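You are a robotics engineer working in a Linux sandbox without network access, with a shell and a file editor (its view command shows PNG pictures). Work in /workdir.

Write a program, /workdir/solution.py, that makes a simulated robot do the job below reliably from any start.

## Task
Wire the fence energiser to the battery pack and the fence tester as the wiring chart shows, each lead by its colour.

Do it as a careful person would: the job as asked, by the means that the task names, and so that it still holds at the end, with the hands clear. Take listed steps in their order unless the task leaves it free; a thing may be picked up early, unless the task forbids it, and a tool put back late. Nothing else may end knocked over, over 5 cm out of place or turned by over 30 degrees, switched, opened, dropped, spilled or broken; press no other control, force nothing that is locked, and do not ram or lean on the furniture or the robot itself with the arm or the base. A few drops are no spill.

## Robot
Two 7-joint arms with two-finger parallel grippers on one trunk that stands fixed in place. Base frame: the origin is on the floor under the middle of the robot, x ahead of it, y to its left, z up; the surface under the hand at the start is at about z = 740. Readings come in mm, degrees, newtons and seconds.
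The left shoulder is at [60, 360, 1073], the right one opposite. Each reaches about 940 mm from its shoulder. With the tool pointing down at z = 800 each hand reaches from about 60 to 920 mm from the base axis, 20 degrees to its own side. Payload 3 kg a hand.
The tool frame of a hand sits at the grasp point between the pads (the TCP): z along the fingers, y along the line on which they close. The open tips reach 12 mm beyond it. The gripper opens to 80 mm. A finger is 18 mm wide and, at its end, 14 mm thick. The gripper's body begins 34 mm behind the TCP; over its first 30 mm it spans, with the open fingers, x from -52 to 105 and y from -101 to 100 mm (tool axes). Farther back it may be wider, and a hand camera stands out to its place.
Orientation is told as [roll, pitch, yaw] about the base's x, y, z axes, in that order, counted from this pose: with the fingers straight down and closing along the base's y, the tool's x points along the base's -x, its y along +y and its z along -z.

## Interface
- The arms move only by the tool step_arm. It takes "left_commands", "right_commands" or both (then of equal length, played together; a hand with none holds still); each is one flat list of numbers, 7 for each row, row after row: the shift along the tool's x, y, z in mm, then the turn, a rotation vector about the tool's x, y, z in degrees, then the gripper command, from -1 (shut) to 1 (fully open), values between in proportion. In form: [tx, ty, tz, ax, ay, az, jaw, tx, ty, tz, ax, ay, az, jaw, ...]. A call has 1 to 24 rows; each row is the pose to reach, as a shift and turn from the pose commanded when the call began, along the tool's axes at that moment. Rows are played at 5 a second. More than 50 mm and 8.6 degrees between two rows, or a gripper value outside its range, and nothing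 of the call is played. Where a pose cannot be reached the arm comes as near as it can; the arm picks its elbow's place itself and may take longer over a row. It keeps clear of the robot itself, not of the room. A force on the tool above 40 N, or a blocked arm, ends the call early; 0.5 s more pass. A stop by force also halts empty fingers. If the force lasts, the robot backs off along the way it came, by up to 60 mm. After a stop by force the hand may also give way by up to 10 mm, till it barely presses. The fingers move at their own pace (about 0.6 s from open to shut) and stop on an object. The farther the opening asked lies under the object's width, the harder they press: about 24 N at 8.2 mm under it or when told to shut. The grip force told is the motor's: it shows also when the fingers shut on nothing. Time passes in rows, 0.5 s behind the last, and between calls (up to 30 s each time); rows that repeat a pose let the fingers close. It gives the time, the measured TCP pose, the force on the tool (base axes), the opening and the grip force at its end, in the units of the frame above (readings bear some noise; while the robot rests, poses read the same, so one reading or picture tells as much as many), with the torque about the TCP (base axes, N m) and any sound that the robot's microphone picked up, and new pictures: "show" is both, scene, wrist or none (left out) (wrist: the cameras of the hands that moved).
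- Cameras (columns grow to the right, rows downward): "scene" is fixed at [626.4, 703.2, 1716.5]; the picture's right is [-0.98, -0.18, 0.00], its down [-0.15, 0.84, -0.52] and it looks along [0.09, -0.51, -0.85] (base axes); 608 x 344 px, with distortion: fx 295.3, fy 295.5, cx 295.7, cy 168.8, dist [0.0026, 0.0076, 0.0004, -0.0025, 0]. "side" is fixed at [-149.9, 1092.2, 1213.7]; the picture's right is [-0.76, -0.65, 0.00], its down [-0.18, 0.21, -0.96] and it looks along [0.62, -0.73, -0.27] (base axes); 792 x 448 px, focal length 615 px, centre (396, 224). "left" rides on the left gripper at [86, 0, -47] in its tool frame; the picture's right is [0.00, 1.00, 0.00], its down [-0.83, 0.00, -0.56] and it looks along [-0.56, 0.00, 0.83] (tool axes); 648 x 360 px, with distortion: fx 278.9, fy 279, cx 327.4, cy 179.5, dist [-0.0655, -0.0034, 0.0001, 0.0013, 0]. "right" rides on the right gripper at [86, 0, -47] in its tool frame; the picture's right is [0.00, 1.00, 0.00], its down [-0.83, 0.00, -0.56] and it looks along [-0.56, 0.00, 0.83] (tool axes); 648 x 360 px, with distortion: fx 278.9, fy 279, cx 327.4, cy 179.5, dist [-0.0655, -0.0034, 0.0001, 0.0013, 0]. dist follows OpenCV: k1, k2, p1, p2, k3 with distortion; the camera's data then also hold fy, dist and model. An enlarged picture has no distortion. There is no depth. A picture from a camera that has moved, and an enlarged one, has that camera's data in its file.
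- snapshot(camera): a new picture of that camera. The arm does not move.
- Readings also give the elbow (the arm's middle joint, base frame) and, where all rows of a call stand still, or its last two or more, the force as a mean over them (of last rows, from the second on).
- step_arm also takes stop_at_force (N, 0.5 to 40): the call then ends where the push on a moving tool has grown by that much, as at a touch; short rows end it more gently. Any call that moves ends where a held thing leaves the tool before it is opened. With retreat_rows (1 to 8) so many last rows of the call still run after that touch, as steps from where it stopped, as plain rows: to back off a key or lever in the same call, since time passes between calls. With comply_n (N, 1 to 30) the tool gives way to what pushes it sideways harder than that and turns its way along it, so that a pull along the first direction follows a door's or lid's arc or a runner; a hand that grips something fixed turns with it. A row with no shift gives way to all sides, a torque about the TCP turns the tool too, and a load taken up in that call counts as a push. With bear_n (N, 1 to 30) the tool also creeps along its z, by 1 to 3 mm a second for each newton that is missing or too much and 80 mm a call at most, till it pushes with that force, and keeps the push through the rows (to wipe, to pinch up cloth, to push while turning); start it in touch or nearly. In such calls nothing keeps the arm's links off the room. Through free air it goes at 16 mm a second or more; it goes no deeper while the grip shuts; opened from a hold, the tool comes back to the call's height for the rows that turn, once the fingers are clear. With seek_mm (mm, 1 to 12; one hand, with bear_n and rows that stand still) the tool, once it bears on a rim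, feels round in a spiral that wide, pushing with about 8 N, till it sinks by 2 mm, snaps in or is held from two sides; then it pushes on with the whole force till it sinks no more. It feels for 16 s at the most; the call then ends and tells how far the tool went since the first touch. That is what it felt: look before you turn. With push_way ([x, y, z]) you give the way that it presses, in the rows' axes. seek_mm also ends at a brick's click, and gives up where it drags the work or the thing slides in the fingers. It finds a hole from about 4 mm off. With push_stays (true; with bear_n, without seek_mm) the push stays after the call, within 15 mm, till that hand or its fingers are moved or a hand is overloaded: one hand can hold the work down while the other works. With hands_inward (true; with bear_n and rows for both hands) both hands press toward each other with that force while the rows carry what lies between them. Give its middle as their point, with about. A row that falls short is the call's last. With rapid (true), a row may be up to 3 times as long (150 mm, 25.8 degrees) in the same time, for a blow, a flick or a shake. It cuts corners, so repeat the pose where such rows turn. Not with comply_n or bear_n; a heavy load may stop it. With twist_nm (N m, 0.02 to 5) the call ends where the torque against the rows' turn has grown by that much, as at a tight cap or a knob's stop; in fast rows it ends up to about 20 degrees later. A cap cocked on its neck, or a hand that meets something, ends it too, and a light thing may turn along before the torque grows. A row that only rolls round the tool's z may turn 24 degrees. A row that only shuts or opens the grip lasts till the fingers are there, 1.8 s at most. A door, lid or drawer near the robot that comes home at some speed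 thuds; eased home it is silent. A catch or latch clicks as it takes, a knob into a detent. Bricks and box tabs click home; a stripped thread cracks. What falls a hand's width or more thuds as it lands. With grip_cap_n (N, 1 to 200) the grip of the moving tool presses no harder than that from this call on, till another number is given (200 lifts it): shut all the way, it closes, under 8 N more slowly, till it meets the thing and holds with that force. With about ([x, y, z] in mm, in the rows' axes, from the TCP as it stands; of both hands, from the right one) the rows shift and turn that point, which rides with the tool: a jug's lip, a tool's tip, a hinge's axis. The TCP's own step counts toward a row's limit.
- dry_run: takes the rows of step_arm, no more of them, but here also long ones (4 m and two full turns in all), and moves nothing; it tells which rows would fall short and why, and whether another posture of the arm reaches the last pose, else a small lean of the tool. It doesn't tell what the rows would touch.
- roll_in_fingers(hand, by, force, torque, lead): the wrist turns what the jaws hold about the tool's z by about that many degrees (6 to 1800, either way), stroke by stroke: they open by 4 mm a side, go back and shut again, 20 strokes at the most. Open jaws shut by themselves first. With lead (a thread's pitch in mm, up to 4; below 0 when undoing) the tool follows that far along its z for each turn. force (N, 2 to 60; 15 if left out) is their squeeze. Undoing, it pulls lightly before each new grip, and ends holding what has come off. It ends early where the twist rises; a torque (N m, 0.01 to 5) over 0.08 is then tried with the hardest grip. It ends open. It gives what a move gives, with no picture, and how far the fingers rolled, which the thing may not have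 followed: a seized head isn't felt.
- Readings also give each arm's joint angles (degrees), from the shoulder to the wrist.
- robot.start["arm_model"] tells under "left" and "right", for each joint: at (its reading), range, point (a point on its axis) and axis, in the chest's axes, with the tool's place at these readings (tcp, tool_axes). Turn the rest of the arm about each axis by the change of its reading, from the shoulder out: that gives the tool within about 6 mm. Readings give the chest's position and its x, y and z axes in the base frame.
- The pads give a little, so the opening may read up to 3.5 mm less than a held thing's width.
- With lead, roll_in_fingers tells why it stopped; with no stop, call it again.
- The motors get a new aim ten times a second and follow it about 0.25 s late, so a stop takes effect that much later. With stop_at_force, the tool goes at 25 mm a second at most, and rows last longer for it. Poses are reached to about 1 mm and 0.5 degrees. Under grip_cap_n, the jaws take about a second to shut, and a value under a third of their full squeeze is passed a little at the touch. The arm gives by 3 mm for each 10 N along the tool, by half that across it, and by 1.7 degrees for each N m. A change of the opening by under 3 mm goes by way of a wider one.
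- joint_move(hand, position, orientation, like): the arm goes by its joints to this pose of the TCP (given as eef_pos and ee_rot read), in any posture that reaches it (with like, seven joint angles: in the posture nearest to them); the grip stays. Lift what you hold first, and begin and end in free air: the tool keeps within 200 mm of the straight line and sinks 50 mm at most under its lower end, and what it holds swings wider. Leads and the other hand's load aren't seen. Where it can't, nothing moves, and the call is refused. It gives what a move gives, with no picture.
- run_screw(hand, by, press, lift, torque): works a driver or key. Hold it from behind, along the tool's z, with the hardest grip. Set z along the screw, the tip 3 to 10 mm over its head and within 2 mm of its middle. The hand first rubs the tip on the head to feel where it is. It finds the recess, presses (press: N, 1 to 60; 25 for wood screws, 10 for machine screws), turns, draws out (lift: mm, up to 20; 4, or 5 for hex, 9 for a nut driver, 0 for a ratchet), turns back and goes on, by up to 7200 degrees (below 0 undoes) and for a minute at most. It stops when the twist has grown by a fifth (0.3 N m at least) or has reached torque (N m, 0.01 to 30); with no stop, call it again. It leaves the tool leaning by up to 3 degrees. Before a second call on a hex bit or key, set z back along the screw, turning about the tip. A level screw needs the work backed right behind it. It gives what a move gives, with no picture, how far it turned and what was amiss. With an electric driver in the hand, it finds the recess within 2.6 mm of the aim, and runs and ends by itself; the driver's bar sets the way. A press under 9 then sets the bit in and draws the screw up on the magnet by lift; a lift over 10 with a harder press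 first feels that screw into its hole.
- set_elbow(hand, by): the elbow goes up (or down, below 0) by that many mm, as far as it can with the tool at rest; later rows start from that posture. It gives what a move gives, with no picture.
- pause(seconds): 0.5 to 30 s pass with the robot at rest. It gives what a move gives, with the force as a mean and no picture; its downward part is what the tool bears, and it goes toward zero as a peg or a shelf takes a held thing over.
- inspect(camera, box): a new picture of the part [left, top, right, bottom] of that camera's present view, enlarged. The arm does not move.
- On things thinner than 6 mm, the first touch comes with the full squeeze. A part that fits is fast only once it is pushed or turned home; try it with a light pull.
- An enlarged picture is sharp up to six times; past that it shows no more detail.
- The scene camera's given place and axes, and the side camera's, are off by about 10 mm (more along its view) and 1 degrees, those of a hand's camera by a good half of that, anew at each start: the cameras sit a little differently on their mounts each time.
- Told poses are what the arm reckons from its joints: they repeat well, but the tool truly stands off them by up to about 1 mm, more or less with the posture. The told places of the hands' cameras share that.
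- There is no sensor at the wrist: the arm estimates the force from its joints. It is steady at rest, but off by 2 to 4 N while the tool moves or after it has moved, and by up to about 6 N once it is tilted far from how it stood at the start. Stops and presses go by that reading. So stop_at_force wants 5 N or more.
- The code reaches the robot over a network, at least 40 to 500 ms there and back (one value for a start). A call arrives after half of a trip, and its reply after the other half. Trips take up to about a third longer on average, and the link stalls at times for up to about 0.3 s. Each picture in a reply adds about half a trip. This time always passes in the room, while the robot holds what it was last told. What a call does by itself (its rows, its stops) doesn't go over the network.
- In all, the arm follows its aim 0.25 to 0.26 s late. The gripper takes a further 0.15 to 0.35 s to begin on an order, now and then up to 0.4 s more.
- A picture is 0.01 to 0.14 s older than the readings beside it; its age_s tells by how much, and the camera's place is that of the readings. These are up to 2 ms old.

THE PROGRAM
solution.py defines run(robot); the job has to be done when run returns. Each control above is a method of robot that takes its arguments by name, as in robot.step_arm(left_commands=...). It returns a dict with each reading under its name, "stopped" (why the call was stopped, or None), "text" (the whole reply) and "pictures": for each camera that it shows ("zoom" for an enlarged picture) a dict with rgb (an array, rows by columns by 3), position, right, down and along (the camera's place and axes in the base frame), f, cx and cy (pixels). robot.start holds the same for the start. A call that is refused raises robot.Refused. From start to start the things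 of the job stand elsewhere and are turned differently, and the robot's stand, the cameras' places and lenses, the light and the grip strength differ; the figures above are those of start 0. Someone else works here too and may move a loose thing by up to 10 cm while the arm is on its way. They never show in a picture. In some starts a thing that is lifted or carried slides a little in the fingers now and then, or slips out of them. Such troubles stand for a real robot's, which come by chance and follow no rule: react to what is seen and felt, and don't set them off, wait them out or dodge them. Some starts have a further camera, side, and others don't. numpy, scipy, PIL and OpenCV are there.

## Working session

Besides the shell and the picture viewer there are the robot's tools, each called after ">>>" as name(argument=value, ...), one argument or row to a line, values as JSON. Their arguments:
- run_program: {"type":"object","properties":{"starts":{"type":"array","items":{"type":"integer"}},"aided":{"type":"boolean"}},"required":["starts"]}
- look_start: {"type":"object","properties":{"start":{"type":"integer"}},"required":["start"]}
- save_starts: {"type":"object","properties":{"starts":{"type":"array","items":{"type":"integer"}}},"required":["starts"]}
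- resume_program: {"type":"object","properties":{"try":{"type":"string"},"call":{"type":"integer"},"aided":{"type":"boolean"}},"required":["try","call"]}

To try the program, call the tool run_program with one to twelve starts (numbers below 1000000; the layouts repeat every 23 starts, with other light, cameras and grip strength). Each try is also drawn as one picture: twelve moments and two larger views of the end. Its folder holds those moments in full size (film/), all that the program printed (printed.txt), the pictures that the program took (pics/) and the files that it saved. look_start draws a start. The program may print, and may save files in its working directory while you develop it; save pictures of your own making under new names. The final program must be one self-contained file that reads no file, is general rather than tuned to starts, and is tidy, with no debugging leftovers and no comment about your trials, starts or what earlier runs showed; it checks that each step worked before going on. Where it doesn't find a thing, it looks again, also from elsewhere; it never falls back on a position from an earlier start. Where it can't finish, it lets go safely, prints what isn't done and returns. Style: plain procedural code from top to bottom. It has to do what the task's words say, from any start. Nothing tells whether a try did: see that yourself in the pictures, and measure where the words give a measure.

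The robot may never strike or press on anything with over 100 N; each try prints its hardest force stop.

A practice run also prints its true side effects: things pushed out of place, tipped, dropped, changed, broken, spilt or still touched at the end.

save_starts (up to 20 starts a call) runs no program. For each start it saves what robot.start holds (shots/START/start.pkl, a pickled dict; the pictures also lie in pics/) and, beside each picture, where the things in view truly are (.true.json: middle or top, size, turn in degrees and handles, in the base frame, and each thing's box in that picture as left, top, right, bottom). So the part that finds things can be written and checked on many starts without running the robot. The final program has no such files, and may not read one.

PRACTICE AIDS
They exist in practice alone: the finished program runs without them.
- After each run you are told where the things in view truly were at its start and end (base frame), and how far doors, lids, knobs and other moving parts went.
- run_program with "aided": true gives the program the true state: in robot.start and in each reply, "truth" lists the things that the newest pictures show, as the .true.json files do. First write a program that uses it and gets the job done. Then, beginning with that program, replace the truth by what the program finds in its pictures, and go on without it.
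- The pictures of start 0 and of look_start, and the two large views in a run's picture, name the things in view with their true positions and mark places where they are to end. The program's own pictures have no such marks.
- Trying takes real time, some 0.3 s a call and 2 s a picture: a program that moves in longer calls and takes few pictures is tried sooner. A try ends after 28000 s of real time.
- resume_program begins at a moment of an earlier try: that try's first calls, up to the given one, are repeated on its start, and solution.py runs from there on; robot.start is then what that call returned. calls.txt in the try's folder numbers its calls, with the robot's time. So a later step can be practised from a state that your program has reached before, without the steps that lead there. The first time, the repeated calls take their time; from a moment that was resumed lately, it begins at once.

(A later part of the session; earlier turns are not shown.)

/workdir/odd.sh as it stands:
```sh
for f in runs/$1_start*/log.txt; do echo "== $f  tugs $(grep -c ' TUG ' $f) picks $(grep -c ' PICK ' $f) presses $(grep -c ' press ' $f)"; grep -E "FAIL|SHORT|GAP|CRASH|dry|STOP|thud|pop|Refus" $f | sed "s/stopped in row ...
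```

```bash
cd /workdir; bash odd.sh 013 170
```

```text
== runs/013_start117/log.txt  tugs 2 picks 8 presses 8
      #51 l [712.9, 174.2, 789.0] [0.2, 35.0, -179.8] F [-1.3, -2.3, 2.4] w 11.9 q [-8, 46, 22, 103, -103, 17, -79] STOP  13 (left  changed by as much as was asked; the c
      #115 l [709.3, 255.7, 788.9] [0.1, 35.3, -176.8] F [1.7, -4.5, 1.5] w 11.6 q [-4, 42, 8, 105, -109, 8, -70] STOP  12 (left  changed by as much as was asked; the com
 486.3   SHORT right [713.1  24.9 834.3   0.2  34.9  -0.2] [718.7  24.5 834.4   0.2  34.9  -0.2]
== runs/013_start123/log.txt  tugs 5 picks 7 presses 7
      #74 l [686.3, 311.3, 789.3] [-0.2, 35.0, -178.2] F [-1.2, 4.6, -1.2] w 11.7 q [-10, 40, 9, 107, -124, 4, -60] STOP  12 (left  changed by as much as was asked; the c
      #113 l [668.9, 332.1, 792.2] [0.2, 42.9, -153.6] F [-1.5, 3.6, -0.7] w 23.7 q [-4, 34, 6, 117, -118, 24, -40] STOP  1 (left  changed by as much as was asked; the co
 280.6   TUGFAIL
      #243 r [708.0, 29.7, 788.3] [-0.2, 34.9, 179.9] F [0.0, 1.4, -1.4] w 11.7 q [-4, 65, 47, 87, -101, 44, -87] STOP  13 (right  changed by as much as was asked; the co
      #264 r [704.3, -55.9, 787.9] [0.1, 34.8, -178.3] F [0.1, -1.3, -0.3] w 11.5 q [-11, 57, 41, 98, -103, 35, -85] STOP  13 (right  changed by as much as was asked; the
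 658.7   SHORT right [707.2 -53.3 833.3   1.6  34.   -0. ] [715.7 -56.3 833.1   1.5  35.    0.1]
      #285 l [668.3, 332.3, 791.5] [0.3, 43.1, -152.9] F [-2.1, 3.1, 1.1] w 23.9 q [-12, 35, 15, 118, -118, 28, -43] STOP  1 (left  changed by as much as was asked; the c
 699.2   TUGFAIL
Not done: the black lead is not home in the battery's MINUS socket.
== runs/013_start124/log.txt  tugs 3 picks 8 presses 8
      #74 l [709.8, 306.0, 788.4] [0.4, 42.7, -179.8] F [0.7, -0.3, -2.5] w 11.5 q [-18, 43, 20, 104, -142, 12, -48] STOP  12 (left  changed by as much as was asked; the 
      #76 l [711.0, 305.5, 787.3] [-0.2, 43.2, 179.8] F [0.0, -0.7, -4.7] w 11.5 q [-18, 43, 20, 104, -143, 13, -48] STOP  12 (left  changed by as much as was asked; the 
      #78 l [708.8, 305.9, 792.2] [-0.2, 43.2, 179.9] F [-1.1, 0.7, 0.3] w 11.5 q [-18, 43, 20, 105, -143, 12, -48] STOP  11 (left  changed by as much as was asked; the c
      #80 l [709.2, 308.2, 789.0] [0.2, 42.9, -180.0] F [-0.7, -0.3, 0.1] w 11.5 q [-19, 43, 20, 105, -143, 12, -48] STOP  10 (left  changed by as much as was asked; the 
      #82 l [709.0, 303.6, 790.1] [0.0, 43.0, -179.9] F [-0.8, -0.4, -0.4] w 11.5 q [-18, 43, 20, 105, -142, 13, -48] STOP  10 (left  changed by as much as was asked; the
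 187.8   SHORT left [710.  305.5 832.6   0.1  42.3   0.2] [716.  306.1 831.2  -0.1  42.6   0.6]
 515.0   SHORT right [713.7  25.4 834.4  -0.2  34.5  -0.1] [719.9  24.4 835.4  -0.3  34.9   0.3]
 565.0   SHORT right [708.3 -54.4 834.4   0.3  42.6   0.4] [714.3 -54.6 834.4   0.7  42.8  -0.2]
== runs/013_start129/log.txt  tugs 7 picks 8 presses 7
      #142 l [674.4, 407.2, 789.4] [-0.2, 34.9, -178.2] F [-1.6, 0.4, 0.0] w 12.0 q [-35, 42, 24, 110, -127, 6, -73] STOP  11 (left  changed by as much as was asked; the 
      #144 l [674.8, 406.3, 787.6] [0.4, 35.0, -177.9] F [-1.3, 0.2, 0.6] w 12.0 q [-36, 43, 25, 110, -128, 6, -73] STOP  10 (left  changed by as much as was asked; the c
      #146 l [674.6, 407.4, 791.5] [-0.3, 34.9, -178.2] F [-1.8, 0.6, 1.3] w 12.0 q [-35, 42, 24, 110, -127, 6, -73] STOP  10 (left  changed by as much as was asked; the 
      #148 l [674.4, 408.1, 789.3] [0.3, 35.0, -177.9] F [-1.2, -1.1, 1.9] w 12.0 q [-36, 43, 24, 110, -128, 6, -72] STOP  10 (left  changed by as much as was asked; the 
      #150 l [674.6, 405.8, 789.9] [-0.3, 35.1, -178.2] F [-1.2, 0.3, 0.4] w 12.0 q [-35, 42, 24, 110, -128, 6, -73] STOP  10 (left  changed by as much as was asked; the 
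 332.5   SHORT left [678.9 407.2 830.3   2.1  34.8  -0.3] [684.7 406.2 830.6   1.9  35.1  -0.1]
      #170 l [672.5, 500.9, 761.7] [0.8, 42.8, -158.5] F [0.7, 0.5, 3.7] w 33.4 q [-38, 44, 22, 109, -145, 18, -43] STOP  4 (left  changed by as much as was asked; the co
 358.2   PICKFAIL None
      #207 l [701.1, 230.0, 790.2] [-0.1, 35.1, 178.5] F [-2.0, -0.9, 0.6] w 12.0 q [-2, 42, 8, 105, -111, 6, -70] STOP  10 (left  changed by as much as was asked; the co
      #209 l [699.8, 231.5, 786.9] [-0.1, 35.0, 178.5] F [0.1, 0.4, -0.4] w 12.0 q [-3, 42, 8, 105, -112, 6, -69] STOP  10 (left  changed by as much as was asked; the com
      #215 l [720.5, 227.3, 789.6] [-0.3, 34.8, 178.4] F [-0.2, 0.5, -1.4] w 12.0 q [-1, 44, 6, 102, -102, 5, -78] STOP  6 (left  passed its limit at 40 N (the readings a
      #216 l [723.1, 225.7, 789.3] [-1.2, 34.7, 178.5] F [-3.2, 0.2, 0.0] w 12.0 q [0, 44, 6, 102, -99, 6, -80] STOP  4 (left  passed its limit at 40 N (the readings are 
      #327 r [711.8, 124.0, 789.2] [-0.2, 35.2, 179.9] F [-2.2, -2.2, -0.2] w 12.0 q [11, 72, 44, 69, -93, 48, -92] STOP  11 (right  changed by as much as was asked; the 
      #329 r [710.1, 125.3, 787.5] [0.0, 34.7, 180.0] F [-3.2, -0.6, -1.8] w 12.0 q [11, 72, 44, 68, -93, 48, -92] STOP  10 (right  changed by as much as was asked; the c
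      #331 r [711.5, 124.0, 790.0] [0.5, 34.9, -179.7] F [-3.3, 0.3, -2.7] w 12.0 q [11, 71, 43, 68, -92, 48, -93] STOP  11 (right  changed by as much as was asked; the c
      #333 r [709.9, 127.1, 791.0] [-0.3, 35.2, 179.8] F [-2.5, -0.6, -0.9] w 12.0 q [11, 71, 43, 69, -92, 47, -92] STOP  9 (right  changed by as much as was asked; the c
      #358 r [714.2, 45.8, 789.0] [-0.1, 35.1, -180.0] F [0.5, 0.2, -1.8] w 11.6 q [2, 63, 39, 83, -95, 40, -88] STOP  13 (right  changed by as much as was asked; the com
Not done: the black lead is not home in the battery's MINUS socket.
== runs/013_start130/log.txt  tugs 2 picks 8 presses 8
 193.1   SHORT left [713.5 356.6 834.1  -0.1  34.6  -0.1] [718.6 356.8 834.   -0.2  35.   -0. ]
 247.9   SHORT left [713.  176.9 834.1  -0.3  34.9  -0.3] [718.6 177.4 834.4  -0.3  34.8  -0.3]
      #161 r [713.1, -56.2, 789.6] [0.0, 43.2, -179.8] F [0.4, -4.2, -1.6] w 11.8 q [-7, 55, 37, 97, -115, 35, -70] STOP  13 (right  changed by as much as was asked; the 
 412.1   SHORT right [610.1  30.9 850.    0.   55.    0. ] [615.2  29.6 849.2  -0.4  55.4   0.2]
      #186 r [706.8, 75.8, 789.7] [0.2, 34.9, 179.7] F [-1.4, -2.2, -3.1] w 11.0 q [6, 65, 40, 79, -93, 44, -88] STOP  13 (right  changed by as much as was asked; the com
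== runs/013_start131/log.txt  tugs 4 picks 8 presses 8
 268.3   SHORT left [610.6 219.8 850.    0.   55.    0. ] [615.7 220.1 849.4   0.3  55.5  -0.4]
      #205 r [709.0, -53.3, 789.8] [-0.3, 35.1, -179.9] F [0.4, -0.1, 1.4] w 11.8 q [-7, 55, 37, 96, -100, 33, -83] STOP  11 (right  changed by as much as was asked; the 
      #207 r [708.0, -53.6, 787.3] [0.4, 35.0, 179.9] F [-1.2, 0.1, 0.3] w 11.8 q [-7, 55, 37, 96, -100, 34, -83] STOP  8 (right  changed by as much as was asked; the com
 481.3   SHORT right [712.4 -52.9 835.4   0.1  34.7   0.2] [718.6 -54.2 836.3   0.1  34.8   0.2]
== runs/013_start132/log.txt  tugs 5 picks 9 presses 8
 147.7   SHORT left [709.8 305.6 834.1  -0.4  42.7   0.2] [715.2 305.9 834.2   0.3  43.1  -0.1]
      #101 l [713.1, 254.0, 789.1] [0.0, 43.0, 179.7] F [-1.5, -2.0, 0.6] w 11.4 q [-9, 43, 16, 104, -136, 13, -48] STOP  13 (left  changed by as much as was asked; the c
 441.2   SHORT right [711.4 -53.4 834.2  -0.2  42.8   0.2] [717.  -54.9 834.4  -0.3  42.8   0.2]
      #197 r [699.4, -73.6, 795.7] [-0.2, 43.1, 156.9] F [-0.5, 0.6, 1.3] w 24.7 q [-5, 53, 39, 99, -103, 53, -59] STOP  1 (right  changed by as much as was asked; the co
 468.4   TUGFAIL
      #228 r [691.1, -79.1, 793.3] [-0.8, 43.1, 155.7] F [-0.8, -1.2, 2.9] w 28.9 q [-5, 52, 39, 101, -104, 53, -57] STOP  1 (right  changed by as much as was asked; the 
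 533.8   PICKFAIL None
      #265 r [713.2, 74.0, 789.3] [0.3, 43.0, 180.0] F [-1.4, -1.0, -1.0] w 11.8 q [6, 65, 39, 80, -106, 44, -78] STOP  13 (right  changed by as much as was asked; the co
 628.8   SHORT right [710.3  74.2 834.7   0.1  42.5  -0.2] [716.3  72.  835.4  -0.2  43.   -0.5]
      #287 r [703.4, -115.7, 790.2] [0.0, 34.9, -175.2] F [-0.5, -1.4, 0.1] w 11.6 q [-17, 53, 39, 103, -107, 27, -86] STOP  13 (right  changed by as much as was asked; t
 682.4   SNAPFAIL 0.5
 686.0   SHORT right [ 702.3 -113.4  834.6    5.    34.4    0.1] [ 710.1 -115.5  835.3    4.9   34.7    0.1]
 688.6   GAP ('tester', 'EARTH') 2.9
== runs/013_start133/log.txt  tugs 2 picks 8 presses 8
      #184 r [706.2, -106.3, 788.6] [-0.1, 42.8, 180.0] F [-1.9, 2.6, -0.1] w 12.1 q [-13, 52, 38, 103, -120, 33, -68] STOP  11 (right  changed by as much as was asked; t
      #186 r [709.6, -106.5, 788.0] [0.2, 43.1, -179.7] F [-1.1, 1.9, 0.9] w 12.1 q [-13, 53, 37, 102, -120, 33, -68] STOP  13 (right  changed by as much as was asked; th
 424.3   SHORT right [ 706.9 -106.   832.7    0.2   42.5   -0.2] [ 711.9 -106.6  833.3    0.4   42.9   -0.6]
 527.0   SHORT right [710.8 -53.5 834.2   0.6  34.7  -0.1] [717.4 -54.3 834.5   0.6  34.6  -0.1]
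== runs/013_start134/log.txt  tugs 4 picks 10 presses 8
      #111 l [644.6, 398.1, 760.1] [1.6, 42.8, -119.3] F [-1.4, 1.3, 2.9] w 23.7 q [-9, 37, 11, 118, -94, 41, -36] STOP  5 (left  changed by as much as was asked; the com
 263.4   PICKFAIL None
      #125 l [643.3, 396.3, 760.1] [1.4, 42.7, -119.3] F [-1.1, 0.5, 2.6] w 23.7 q [-8, 37, 10, 118, -94, 41, -36] STOP  5 (left  changed by as much as was asked; the com
 292.8   PICKFAIL None
 381.5   SHORT left [703.5 259.3 834.8   0.8  34.6  -0.2] [708.9 259.6 834.6   0.6  35.    0.1]
      #248 r [707.2, 26.9, 788.9] [-0.2, 35.2, 179.2] F [-0.2, -2.0, -1.6] w 11.6 q [-4, 65, 46, 87, -102, 45, -86] STOP  10 (right  changed by as much as was asked; the 
      #250 r [706.4, 28.2, 788.3] [0.1, 34.8, 179.9] F [-1.4, 0.5, -1.2] w 11.6 q [-3, 64, 46, 87, -101, 44, -87] STOP  8 (right  changed by as much as was asked; the com
      #252 r [707.4, 26.4, 790.2] [0.2, 34.6, 179.9] F [-1.7, 0.1, -4.1] w 11.6 q [-4, 64, 46, 87, -100, 44, -87] STOP  9 (right  changed by as much as was asked; the com
      #254 r [706.0, 29.7, 789.9] [-0.2, 35.5, 179.3] F [-0.2, 0.0, -2.0] w 11.6 q [-3, 64, 45, 87, -101, 44, -85] STOP  9 (right  changed by as much as was asked; the co
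      #256 r [710.2, 25.5, 789.2] [0.1, 34.7, 179.7] F [-1.0, 0.3, -2.2] w 11.6 q [-3, 64, 45, 87, -100, 44, -87] STOP  12 (right  changed by as much as was asked; the co
== runs/013_start135/log.txt  tugs 2 picks 8 presses 8
      #143 r [708.9, 25.6, 789.5] [-0.2, 35.1, 179.6] F [-2.7, 1.1, -0.9] w 11.8 q [-1, 62, 41, 87, -98, 41, -86] STOP  10 (right  changed by as much as was asked; the co
 392.6   SHORT right [713.1  25.3 832.5  -0.4  34.5  -0.5] [719.7  24.2 832.5  -0.4  34.8  -0.3]
 620.4   SHORT right [ 710.1 -109.6  833.8   -4.8   34.3   -0.3] [ 717.6 -110.3  834.5   -4.8   35.     0.1]
== runs/013_start136/log.txt  tugs 5 picks 10 presses 8
      #251 r [671.5, -204.6, 762.3] [-1.0, 42.8, 143.3] F [-1.7, 0.7, 4.4] w 28.9 q [-15, 49, 37, 111, -107, 54, -46] STOP  4 (right  changed by as much as was asked; the
 571.2   PICKFAIL None
      #265 r [671.1, -204.8, 760.4] [-2.5, 42.5, 142.3] F [-1.1, 1.2, 2.6] w 28.9 q [-16, 49, 37, 111, -108, 53, -45] STOP  8 (right  changed by as much as was asked; the
 599.3   PICKFAIL None
 707.5   SHORT right [609.3 -20.9 850.    0.   55.    0. ] [614.4 -23.1 849.6   0.4  55.1  -0.9]
```

```bash
cd /workdir && ls && wc -l src/*.py && cat src/00_head.py src/10_camera.py src/20_units.py
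```

```text
build.py
cal.pkl
dbg.py
dbg_run.py
dev
ed.py
lint.py
maps.py
mont.py
odd.sh
pics
runs
shots
solution.py
src
start0
summ.py
t1.py
t10.py
t2.py
t3.py
t4.py
t5.py
t6.py
t7.py
t8.py
t9.py
t_cal.py
tb.py
tp.py
v
vw.py
   83 src/00_head.py
  138 src/10_camera.py
   71 src/20_units.py
  127 src/30_leads.py
  111 src/40_motion.py
  107 src/50_look.py
  198 src/60_plan.py
  228 src/70_act.py
 1063 total
"""Wires the fence energiser to the battery pack and the fence tester.

Each hand works on the two leads of its own side, guided by its own camera. All
lengths are in mm, all angles in degrees, all places in the robot's base frame.
"""
import itertools
import math

import cv2
import numpy as np
from scipy.optimize import least_squares
from scipy.spatial.transform import Rotation

# The wiring chart: for each lead, its socket on the energiser and its socket on the other unit.
WIRING = {
    "red": (("energiser", "PLUS"), ("battery", "PLUS")),
    "black": (("energiser", "MINUS"), ("battery", "MINUS")),
    "orange": (("energiser", "FENCE"), ("tester", "FENCE")),
    "green": (("energiser", "EARTH"), ("tester", "EARTH")),
}
# Tints are (log red/green, log green/blue, log green), each against the bare table.
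UNITS = {
    "battery": {"width": 120, "panel": 110, "height": 110, "tint": (-0.16, -0.33, -0.55),
                "sockets": {"PLUS": 26, "MINUS": -26}},
    "energiser": {"width": 210, "panel": 196, "height": 120, "tint": (-0.7, 0.14, -0.5),
                  "sockets": {"PLUS": 75, "MINUS": 26, "EARTH": -26, "FENCE": -75}},
    "tester": {"width": 120, "panel": 110, "height": 110, "tint": (0.1, 1.3, -0.2),
               "sockets": {"FENCE": 26, "EARTH": -26}},
}
LEAD_TINTS = {"red": (0.8, -0.22, -0.6), "black": (-0.12, -0.28, -0.75), "orange": (0.44, 0.4, -0.13), "green": (-0.85, 0.24, 0.0)}
PANEL_TINT = (-0.07, -0.16, -1.2)
LETTERING_TINT = (-0.1, -0.2, -0.65)
RING_TINT = (-0.15, -0.25, 0.15)
WOOD_TINT = (0.18, 0.4, 4.7)
TINT_WEIGHTS = np.float32([1, 1, 0.5])

HANDS = {
    "left": {"out": 1, "unit": "battery", "leads": ("red", "black")},
    "right": {"out": -1, "unit": "tester", "leads": ("orange", "green")},
}
TABLE_Z = 740.0
SOCKET_Z = TABLE_Z + 40
PLUG_Z = TABLE_Z + 6.5
CARRY_Z = TABLE_Z + 76
TRAVEL_Z = TABLE_Z + 180
LANE_GAP = 65  # plugs are carried this far in front of the units
LANE_TILT = 30
CABLE_LENGTH = 380
LOOK_SHIFTS = [(0, 0), (-20, -90), (-40, 70), (0, -180)]
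MAP_SHAPE = (600, 800)
PLUG_SCORE = 0.6
UNIT_SCORE = 0.55
MARGIN = 8
RING_MARGIN = 4.3  # so much of a socket's ring shows round a plug that is home
SEATED_GAP = 2.6

GRIP_BACK = 7  # from the barrel's middle back to the TCP
GRIP_RISE = 9.4  # from the plug's axis up to the TCP
HOME_GAP = 15 + GRIP_BACK  # from the TCP to the face when the plug is home
PIN_IN = 10.5  # a plug less short of home than this has its pin in the hole
JAW_WIDE, JAW_AJAR = 80, 24
BARREL_WIDTHS, LEAD_WIDTHS = (9.5, 14), (1.2, 14)
PROBES = [(0, 0), (0, -1.8), (0, 1.8), (1.8, 0), (-1.8, 0), (0, -3.6), (0, 3.6), (0, -5.4), (0, 5.4)]  # (left, up) of the aim
FAST, STEADY, SLOW = 45, 22, 12  # mm a row
ELBOW_OUT = [-50, 30, 50, 120, -70, 45, -100]
# The hand as blocks in the tool's axes: the body, its rear block, the camera and the wrist.
HAND_BLOCKS = [((-22, 22), (-101, 101), (-100, -34)), ((-52, -22), (-16, 16), (-81, -45)),
               ((75, 108), (-13, 13), (-85, -50)), ((-45, 45), (-93, 93), (-130, -100)), ((-50, 50), (-50, 50), (-220, -130))]

UP = np.array([0.0, 0.0, 1.0])
FLIP = np.diag([1.0, -1.0, -1.0])
STATE = {"mount": {"left": np.zeros(6), "right": np.zeros(6)}, "units": {}}


def ahead(yaw):
    """The level unit vector of a heading."""
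    return np.array([math.cos(math.radians(yaw)), math.sin(math.radians(yaw)), 0.0])


def told_pose(reading, hand):
    turn = Rotation.from_euler("xyz", reading[hand + "_ee_rot"], degrees=True).as_matrix()
    return np.array(reading[hand + "_eef_pos"], float), turn @ np.diag([-1.0, 1.0, -1.0])

# ---------------------------------------------------------------- pictures

def make_view(picture, hand, reading):
    """A hand camera's picture with its lens, its told place and the fingers masked out."""
    view = {
        "hand": hand,
        "rgb": np.ascontiguousarray(picture["rgb"], np.uint8),
        "lens": np.array([[picture["f"], 0, picture["cx"] - 0.5], [0, picture.get("fy", picture["f"]), picture["cy"] - 0.5], [0, 0, 1]]),
        "dist": np.array(picture.get("dist", np.zeros(5)), float),
        "position": np.array(picture["position"], float),
        "axes": np.column_stack([picture["right"], picture["down"], picture["along"]]),
        "tool": told_pose(reading, hand),
    }
    view["open"] = np.ones(view["rgb"].shape[:2], np.uint8)
    tcp, axes = view["tool"]
    gap = reading[hand + "_width"] / 2
    for side in (-1, 1):
        outline = [(-2, 15), (17, 15), (30, -22), (-2, -22), (30, -34), (-2, -34)]
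        corners = np.array([[x, side * (gap + y), z] for x in (-12, 12) for y, z in outline])
        pixels = project(view, tcp + corners @ axes.T)
        cv2.fillConvexPoly(view["open"], cv2.convexHull(pixels[pixels[:, 1] > 0].astype(np.int32)), 0)
    return view


def camera_frame(view):
    """Place and axes of the camera, corrected for how it sits on its mount."""
    mount = STATE["mount"][view["hand"]]
    return view["position"] + view["axes"] @ mount[:3], view["axes"] @ Rotation.from_rotvec(mount[3:], degrees=True).as_matrix()


def project(view, points):
    """Pixels of base-frame points; far outside the picture for what the lens cannot show."""
    origin, axes = camera_frame(view)
    local = (np.asarray(points, float) - origin) @ axes
    depth = np.maximum(local[..., 2], 1e-3)
    x, y = local[..., 0] / depth, local[..., 1] / depth
    k1, k2, p1, p2, k3 = view["dist"]
    r2 = np.minimum(x * x + y * y, 3.0)
    radial = 1 + r2 * (k1 + r2 * (k2 + r2 * k3))
    u = x * radial + 2 * p1 * x * y + p2 * (r2 + 2 * x * x)
    v = y * radial + p1 * (r2 + 2 * y * y) + 2 * p2 * x * y
    lens = view["lens"]
    pixels = np.stack([lens[0, 0] * u + lens[0, 2], lens[1, 1] * v + lens[1, 2]], -1)
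    return np.where((r2 < 3.0)[..., None], pixels, -1000.0)


def on_level(view, pixels, height):
    """Where the rays through these pixels meet the level plane at that height."""
    origin, axes = camera_frame(view)
    stop = (cv2.TERM_CRITERIA_COUNT, 20, 0)
    flat = cv2.undistortPointsIter(np.asarray(pixels, float).reshape(-1, 1, 2), view["lens"], view["dist"], None, None, stop)
    rays = np.column_stack([flat.reshape(-1, 2), np.ones(len(flat))]) @ axes.T
    return origin + rays * ((height - origin[2]) / rays[:, 2:])


def sample(view, points, image=None):
    """The picture's values at a grid of base-frame points, and which of them it shows."""
    pixels = project(view, points).astype(np.float32)
    image = view["rgb"] if image is None else image
    values = cv2.remap(image.astype(np.float32), pixels, None, cv2.INTER_LINEAR, borderMode=cv2.BORDER_REPLICATE)
    return values, cv2.remap(view["open"], pixels, None, cv2.INTER_NEAREST) > 0


def level_grid(corner, shape, height, pitch=1.0):
    """Points of a level map whose rows run along x and whose columns run along y."""
    rows, columns = np.indices(shape)
    return np.stack([corner[0] + rows * pitch, corner[1] + columns * pitch, np.full(shape, float(height))], -1)


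def disc(diameter):
    return cv2.getStructuringElement(cv2.MORPH_ELLIPSE, (diameter, diameter))


def grain_matches(views, corner, reach):
    """Pixel pairs at which two views show the same patch of the table's grain."""
    grid = level_grid(corner, (MAP_SHAPE[0] // 2, MAP_SHAPE[1] // 2), TABLE_Z, 2.0)
    maps = []
    for view in views:
        grey = cv2.GaussianBlur(np.log(view["rgb"].mean(2, dtype=np.float32) + 8), (0, 0), 1.0)
        flat, seen = sample(view, grid, grey)
        bare = cv2.erode((seen & looks_bare(sample(view, grid, tints(view))[0])).astype(np.float32), disc(5))
        mean = cv2.GaussianBlur(flat * bare, (0, 0), 5) / (cv2.GaussianBlur(bare, (0, 0), 5) + 1e-6)
        maps.append((np.clip(flat - mean, -0.15, 0.15) * bare, cv2.blur(bare, (25, 25)) > 0.6))
    matches = []
    edge = 12 + reach
    for a, b in itertools.combinations(range(len(views)), 2):
        pairs = []
        for row, column in itertools.product(range(edge, grid.shape[0] - edge, 10), range(edge, grid.shape[1] - edge, 10)):
            if not (maps[a][1][row, column] and maps[b][1][row, column]):
                continue
            patch = maps[a][0][row - 12:row + 13, column - 12:column + 13]
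            window = maps[b][0][row - edge:row + edge + 1, column - edge:column + edge + 1]
            score = cv2.matchTemplate(window, patch, cv2.TM_CCOEFF_NORMED)
            i, j = np.unravel_index(score.argmax(), score.shape)
            if score[i, j] > 0.6 and 0 < i < 2 * reach and 0 < j < 2 * reach:
                shift = [i - reach + peak_offset(score[i - 1:i + 2, j]), j - reach + peak_offset(score[i, j - 1:j + 2]), 0]
                pairs.append([grid[row, column], grid[row, column] + 2.0 * np.array(shift)])
        if pairs:
            pairs = np.array(pairs)
            matches.append((views[a], project(views[a], pairs[:, 0]), views[b], project(views[b], pairs[:, 1])))
    return matches


def peak_offset(three):
    """Where the parabola through three samples peaks, from the middle one."""
    return (three[0] - three[2]) / (2 * min(three[0] - 2 * three[1] + three[2], -1e-9))


def calibrate(hand, views, corner):
    """Finds how the camera sits on its mount: the table's grain must agree in all views."""
    def misfit(mount):
        STATE["mount"][hand] = mount
        gaps = [(on_level(a, at_a, TABLE_Z) - on_level(b, at_b, TABLE_Z))[:, :2].ravel() for a, at_a, b, at_b in matches]
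        return np.concatenate(gaps + [mount[:3] / 12, mount[3:] / 1.2])

    for reach in (16, 3):
        matches = grain_matches(views, corner, reach)
        for scale in (4.0, 0.7):
            fit = least_squares(misfit, STATE["mount"][hand], loss="cauchy", f_scale=scale)
            STATE["mount"][hand] = fit.x
    return np.sum(np.abs(fit.fun) < 1.0) > 80


def tints(view):
    """The tint of every pixel against that of the bare table, which takes out exposure and colour cast."""
    if "tints" not in view:
        red, green, blue = cv2.split(np.log(cv2.GaussianBlur(view["rgb"].astype(np.float32), (0, 0), 0.7) + 8))
        image = np.dstack([red - green, green - blue, green])
        woody = (view["open"] > 0) & (np.abs(image[..., :2] - WOOD_TINT[:2]) < [0.13, 0.25]).all(2)
        view["tints"] = image - np.float32(np.median(image[woody], 0) if woody.sum() > 500 else WOOD_TINT)
    return view["tints"]


def looks_bare(image):
    """Where an image of tints shows a bare table top."""
    redness, yellowness, light = cv2.split(cv2.GaussianBlur(image[..., :3], (0, 0), 1.0))
    return (np.abs(redness) < 0.13) & (np.abs(yellowness) < 0.2) & (light > -0.75)

# ---------------------------------------------------------------- the three units

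def face_template(name, pitch):
    """How a unit's face looks from 6 to 86 mm above the table, columns running along y."""
    unit = UNITS[name]
    rows, columns = np.indices((80, unit["width"] - 6))
    up, across = rows + 6.5, columns - columns.mean()
    image = np.full(rows.shape + (3,), unit["tint"], np.float32)
    image[(np.abs(across) < unit["panel"] / 2) & (up > 20) & (up < 76)] = PANEL_TINT
    for offset in unit["sockets"].values():
        radius = np.hypot(across - offset, up - 39.5)
        image[(radius > 2.5) & (radius < 9.5)] = RING_TINT
        image[(np.abs(across - offset) < 21) & (up > 60) & (up < 70)] = LETTERING_TINT
    return cv2.resize(cv2.GaussianBlur(image, (0, 0), 1.0), None, fx=1 / pitch, fy=1 / pitch, interpolation=cv2.INTER_AREA)


def match_face(view, template, pitch, middle, yaw, reach):
    """Slides a face's template along one upright plane: the best score and the face's middle there."""
    rows, columns = np.indices((template.shape[0], template.shape[1] + 2 * reach))
    across = (columns - columns.mean()) * pitch
    points = middle + across[..., None] * ahead(yaw + 90) + (6 + (rows[..., None] + 0.5) * pitch) * UP
    image, seen = sample(view, points, tints(view))
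    image[~seen] = LETTERING_TINT
    image[..., 0] = np.minimum(image[..., 0], 0.15)
    score = cv2.matchTemplate(image, template, cv2.TM_CCOEFF_NORMED)[0]
    best = 1 + score[1:-1].argmax()
    return score[best], middle + (best - reach + np.clip(peak_offset(score[best - 1:best + 2]), -1, 1)) * pitch * ahead(yaw + 90), yaw


def find_unit(view, name, near, yaw=0.0):
    """The foot of a unit's face and its heading, searched up to 12 cm round a place."""
    def best(fits):
        return max(fits, key=lambda fit: fit[0])

    coarse, fine = face_template(name, 4), face_template(name, 1)
    fits = [match_face(view, coarse, 4, near + [shift, 0, 0], yaw + turn, 32) for shift in range(-120, 121, 3) for turn in range(-24, 25, 3)]
    score, middle, yaw = best(match_face(view, fine, 1, *start, 6) for start in (best(fits)[1:], (near, yaw)))
    for step in (1.5, 0.8, 0.4):
        score, middle, yaw = best(match_face(view, fine, 1, middle + step * shift * ahead(yaw), yaw + step * turn, 6)
                                  for shift in range(-2, 3) for turn in range(-2, 3))
    return {"middle": middle, "yaw": yaw, "score": score}


def unit_corners(name, depth=(0, 100), grown=0):
    """The four corners on the table of a unit's body, or of a slice of it behind its face."""
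    unit = STATE["units"][name]
    half = UNITS[name]["width"] / 2 + grown
    outline = [(depth[0] - grown, -half), (depth[0] - grown, half), (depth[1] + grown, half), (depth[1] + grown, -half)]
    return np.array([unit["middle"] + back * ahead(unit["yaw"]) + left * ahead(unit["yaw"] + 90) for back, left in outline])


def socket_pose(socket):
    """The mouth of a socket, and the heading along which a plug goes in."""
    name, label = socket
    unit = STATE["units"][name]
    return unit["middle"] + UNITS[name]["sockets"][label] * ahead(unit["yaw"] + 90) + (SOCKET_Z - TABLE_Z) * UP, unit["yaw"]


def seating_gap(view, socket):
    """How far a plug stands out from home, told by how much of the socket's pale ring shows behind its barrel."""
    mouth, yaw = socket_pose(socket)
    sight = mouth - camera_frame(view)[0]
    slide = sight / (sight @ ahead(yaw)) - ahead(yaw)
    way = slide / np.linalg.norm(slide)
    along, across = np.mgrid[-13:12:0.25, -2:2.1:0.5]
    image, _ = sample(view, mouth + along[..., None] * way + across[..., None] * np.cross(way, ahead(yaw)))
    pale = image.min(2).mean(1)
    shown = 0.25 * np.sum(pale > (pale[:36].max() + pale.min()) / 2)
    return (shown - RING_MARGIN) / np.linalg.norm(slide)
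```

```bash
cd /workdir && cat src/30_leads.py src/40_motion.py
```

```text
# ---------------------------------------------------------------- leads and obstacles

def level_map(views, corner, shape, height):
    """The views merged into one map of 1 mm cells: where each lead lies, and where the table is bare."""
    grid = level_grid(corner, shape, height)
    merged = np.zeros(shape + (3,), np.float32)
    nearest = np.full(shape, np.inf)
    bare = np.zeros(shape, bool)
    for view in views:
        origin = camera_frame(view)[0]
        hidden = np.zeros(shape, np.uint8)
        for name in STATE["units"]:
            foot = unit_corners(name)
            stretch = (origin[2] - height) / max(origin[2] - TABLE_Z - UNITS[name]["height"], 10)
            outline = np.concatenate([foot, origin + stretch * (foot - origin)])[:, :2] - corner[:2]
            cv2.fillConvexPoly(hidden, cv2.convexHull(np.int32(outline[:, ::-1])), 1)
        image, seen = sample(view, grid, tints(view))
        seen &= hidden == 0
        distance = np.where(seen, np.linalg.norm(grid - origin, axis=2), np.inf)
        merged[distance < nearest] = image[distance < nearest]
        nearest = np.minimum(nearest, distance)
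        bare |= seen & looks_bare(image)
    seen = np.isfinite(nearest)
    merged[..., 2] -= cv2.medianBlur(np.clip(128 + 50 * merged[..., 2], 0, 255).astype(np.uint8), 51) / 50 - 128 / 50
    merged *= TINT_WEIGHTS
    leads = {}
    for colour, tint in LEAD_TINTS.items():
        tint = np.float32(tint) * TINT_WEIGHTS
        share = merged @ tint / (tint @ tint)
        astray = np.linalg.norm(merged - share[..., None] * tint, axis=2) / np.linalg.norm(tint)
        leads[colour] = np.clip((share - 0.5 * astray - 0.2) / 0.4, 0, 1) * seen
    return {"corner": np.array(corner[:2], float), "height": height, "seen": seen, "bare": bare, "leads": leads}


def look_up(scene, layer, points):
    """A map layer's values under base-frame points."""
    cells = np.clip(np.rint(np.asarray(points)[..., :2] - scene["corner"]).astype(int), 0, np.array(layer.shape) - 1)
    return layer[cells[..., 0], cells[..., 1]]


def strip(scene, layer, point, yaw, along, across):
    """A map layer's values on a 1 mm raster laid at a point, rows along the heading and columns to its left."""
    offsets = np.moveaxis(np.mgrid[along[0]:along[1] + 1, across[0]:across[1] + 1], 0, -1)
    cells = (point + offsets @ [ahead(yaw), ahead(yaw + 90)])[..., :2] - scene["corner"]
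    return cv2.remap(np.asarray(layer, np.float32), np.float32(cells[..., ::-1]), None, cv2.INTER_LINEAR)


def plug_template():
    """Weights for a plug seen from above, rows running toward its pin, the barrel's middle in the centre."""
    along, across = np.mgrid[-40:41, -12:13]
    half_width = np.where(along >= -15, 6.5, np.interp(along, [-27, -15], [2.3, 4.7]))
    body = (along <= 15) & (np.abs(across) <= half_width)
    around = ~body & (along > -27) & (along < 28) & (np.abs(across) <= half_width + 4)
    return np.float32(body / body.sum() - around / around.sum()) / 2


def match_plug(evidence, template, cell, yaw):
    """The best score of a plug with this heading near a cell, and its middle."""
    axes = np.column_stack([ahead(yaw)[:2], ahead(yaw + 90)[:2]])
    cells = cell + np.moveaxis(np.mgrid[-56:57, -17:18], 0, -1) @ axes.T
    patch = cv2.remap(evidence, np.float32(cells[..., ::-1]), None, cv2.INTER_LINEAR)
    score = cv2.matchTemplate(patch, template, cv2.TM_CCORR)
    i, j = np.add(np.unravel_index(score[1:-1, 1:-1].argmax(), score[1:-1, 1:-1].shape), 1)
    shift = [i - 16, j - 5] + np.clip([peak_offset(score[i - 1:i + 2, j]), peak_offset(score[i, j - 1:j + 2])], -1, 1)
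    return score[i, j], cell + axes @ shift, yaw


def find_plugs(scene, colour, least_score):
    """The plugs of a lead that lie at the map's height, the best match first."""
    own = scene["leads"][colour]
    others = np.max([mask for name, mask in scene["leads"].items() if name != colour], 0)
    evidence = np.float32((own - (1 - own) * (1 - others)) * scene["seen"])
    template = plug_template()
    thick = cv2.filter2D(np.float32(own), -1, disc(13) / disc(13).sum())
    thick *= scene.get("on_table", 1)
    plugs = []
    for _ in range(10):
        cell = np.array(np.unravel_index(thick.argmax(), thick.shape))
        if thick.max() < 0.6:
            break
        cv2.circle(thick, cell[::-1].tolist(), 24, 0, -1)
        score, cell, yaw = max((match_plug(evidence, template, cell, yaw) for yaw in range(-180, 180, 8)), key=lambda fit: fit[0])
        score, cell, yaw = max((match_plug(evidence, template, cell, yaw + turn) for turn in range(-7, 8)), key=lambda fit: fit[0])
        middle = np.append(scene["corner"] + cell, scene["height"])
        if score > least_score and all(np.linalg.norm(middle - plug["middle"]) > 12 for plug in plugs):
            plugs.append({"middle": middle, "yaw": float(yaw), "score": score})
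    return sorted(plugs, key=lambda plug: -plug["score"])


def trace_cable(scene, colour, plug):
    """Points 10 mm apart along a plug's cable, from its taper on, for as far as it can be followed."""
    mask = cv2.GaussianBlur(np.float32(scene["leads"][colour]), (0, 0), 1.5)
    point, yaw = plug["middle"] - 27 * ahead(plug["yaw"]), plug["yaw"] + 180
    points = [point]
    for _ in range(CABLE_LENGTH // 10):
        turns = np.arange(-45, 46, 3)
        rays = point + np.arange(3, 17)[:, None, None] * np.array([ahead(yaw + turn) for turn in turns])
        support = look_up(scene, mask, rays).mean(0) * np.cos(np.radians(turns)) ** 0.5
        if support.max() < 0.08:
            break
        yaw += turns[support.argmax()]
        section = point + 10 * ahead(yaw) + np.arange(-3, 4)[:, None] * ahead(yaw + 90)
        point = np.average(section, 0, look_up(scene, mask, section) ** 2 + 0.02)
        points.append(point)
    return np.array(points)


def table_edge(view, corner):
    """How far ahead the table's front edge is: where the bare wood begins."""
    image, seen = sample(view, level_grid(corner, (200, MAP_SHAPE[1]), TABLE_Z), tints(view))
    warmth = np.clip(image[..., 0] + image[..., 1], -0.2, 0.1)
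    return corner[0] + 3 + np.argmax(((warmth[6:] - warmth[:-6]) * (seen[6:] & seen[:-6])).sum(1))


def obstacle_heights(scene):
    """The height to keep above, for each cell: the units, and whatever else is neither table nor lead."""
    strange = cv2.morphologyEx(np.uint8(scene["seen"] & ~scene["bare"]), cv2.MORPH_OPEN, disc(35))
    strange[:int(STATE["edge"] - scene["corner"][0]) + 10] = 0
    heights = 90 * cv2.dilate(strange, disc(21))
    solids = [(unit_corners(name, (100, 165)), 45) for name in STATE["units"]]
    solids += [(unit_corners(name), UNITS[name]["height"]) for name in STATE["units"]]
    solids += [(unit_corners("battery", (35, 65)), 145)]
    for corners, height in solids:
        cv2.fillConvexPoly(heights, np.int32(corners[:, 1::-1] - scene["corner"][::-1]), height)
    heights = cv2.dilate(heights, disc(2 * MARGIN + 1))
    return np.where(heights > 0, TABLE_Z + heights + MARGIN, 0)

# ---------------------------------------------------------------- motion
# A pose is [x, y, z, yaw, tilt, roll]. At yaw 0 the hand's camera is on the far side; tilt leans the wrist back.

def pose_at(position, yaw, tilt):
    return np.array([*position, yaw, tilt, 0.0])


def shifted(pose, shift):
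    return np.concatenate([pose[:3] + shift, pose[3:]])


def at_height(pose, height):
    return shifted(pose, (height - pose[2]) * UP)


def tool_axes(pose):
    return Rotation.from_euler("ZYX", pose[3:] * [1, -1, 1], degrees=True).as_matrix() @ FLIP


def measured_pose(hand):
    position, axes = told_pose(STATE["reading"], hand)
    return np.concatenate([position, Rotation.from_matrix(axes @ FLIP).as_euler("ZYX", degrees=True) * [1, -1, 1]])


def way_points(start, poses, stride):
    """The path from a pose through others, cut into steps no longer than the stride."""
    points = []
    for before, after in zip([start, *poses], poses):
        steps = max(np.linalg.norm(after[:3] - before[:3]), 6 * np.linalg.norm(after[3:] - before[3:]), 1) / stride
        points.extend(np.linspace(before, after, math.ceil(steps) + 1)[1:])
    return points


def rows_for(hand, points):
    start = STATE["aim"][hand]
    back = tool_axes(start).T
    rows = [[*back @ (point[:3] - start[:3]), *Rotation.from_matrix(back @ tool_axes(point)).as_rotvec(degrees=True),
             STATE["jaw"][hand] / 40 - 1] for point in points]
    return {hand + "_commands": np.ravel(rows).tolist()}


def move(robot, hand, poses, stride=FAST, jaw=None, **options):
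    """Takes a hand through the poses; tells whether it arrived without being stopped."""
    if jaw is not None:
        STATE["jaw"][hand] = jaw
    points = way_points(STATE["aim"][hand], [*poses, poses[-1]], stride)
    for first in range(0, len(points), 24):
        part = points[first:first + 24]
        STATE["reading"] = robot.step_arm(**rows_for(hand, part), **options)
        if STATE["reading"]["stopped"] or np.abs(measured_pose(hand) - part[-1]).max() > 5:
            STATE["aim"][hand] = measured_pose(hand)
            return False
        STATE["aim"][hand] = part[-1]
    return True


def set_jaw(robot, hand, jaw):
    """Opens or shuts the fingers where the hand stands, and gives the opening that they reach."""
    move(robot, hand, [STATE["aim"][hand]] * 2, jaw=jaw)
    return STATE["reading"][hand + "_width"]


def swing(robot, hand, pose):
    """Goes to a pose by the joints, into the posture with the elbow out."""
    angles = Rotation.from_matrix(tool_axes(pose) @ np.diag([-1.0, 1.0, -1.0])).as_euler("xyz", degrees=True)
    STATE["reading"] = robot.joint_move(hand=hand, position=pose[:3].tolist(), orientation=angles.tolist(), like=ELBOW_OUT)
    STATE["aim"][hand] = pose


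def in_reach(robot, hand, poses):
    return "every row is in reach" in robot.dry_run(**rows_for(hand, poses))["text"]


def route(hand, pose):
    """The way of an empty hand to a pose: over the tops of the units unless it stays well in front of them."""
    start = STATE["aim"][hand]
    if max(start[0], pose[0]) < front_line() - 60 and max(abs(start[3]), abs(pose[3])) < 20:
        height = TABLE_Z + 100
    else:
        height = TRAVEL_Z
    return [at_height(start, max(start[2], height)), at_height(pose, max(pose[2], height)), pose]


def travel(robot, hand, pose, jaw=JAW_WIDE):
    """Takes an empty hand to a pose; an arm that gets stuck on the way is first put into a better posture."""
    if move(robot, hand, route(hand, pose), jaw=jaw):
        return True
    move(robot, hand, [at_height(STATE["aim"][hand], TRAVEL_Z + 80)])
    swing(robot, hand, look_pose(hand, "rest"))
    return move(robot, hand, route(hand, pose))


def picture(robot, hand):
    return make_view(robot.snapshot(camera=hand)["pictures"][hand], hand, STATE["reading"])


def hand_points():
    """Points all through the hand and its fingers, in the tool's axes."""
    blocks = HAND_BLOCKS + [((-9, 9), (-27, 27), (-10, 12)), ((-12, 12), (-38, 38), (-34, -10))]
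    spans = [[np.linspace(low, high, math.ceil((high - low) / 18) + 1) for low, high in block] for block in blocks]
    return np.array([point for span in spans for point in itertools.product(*span)])


def hand_clear(scene, poses):
    """Whether the hand stays off all obstacles on its way through the poses."""
    for pose in [poses[0], *way_points(poses[0], poses[1:], 40)]:
        points = pose[:3] + STATE["hand_points"] @ tool_axes(pose).T
        if (points[:, 2] < look_up(scene, scene["heights"], points)).any():
            return False
    return True
```

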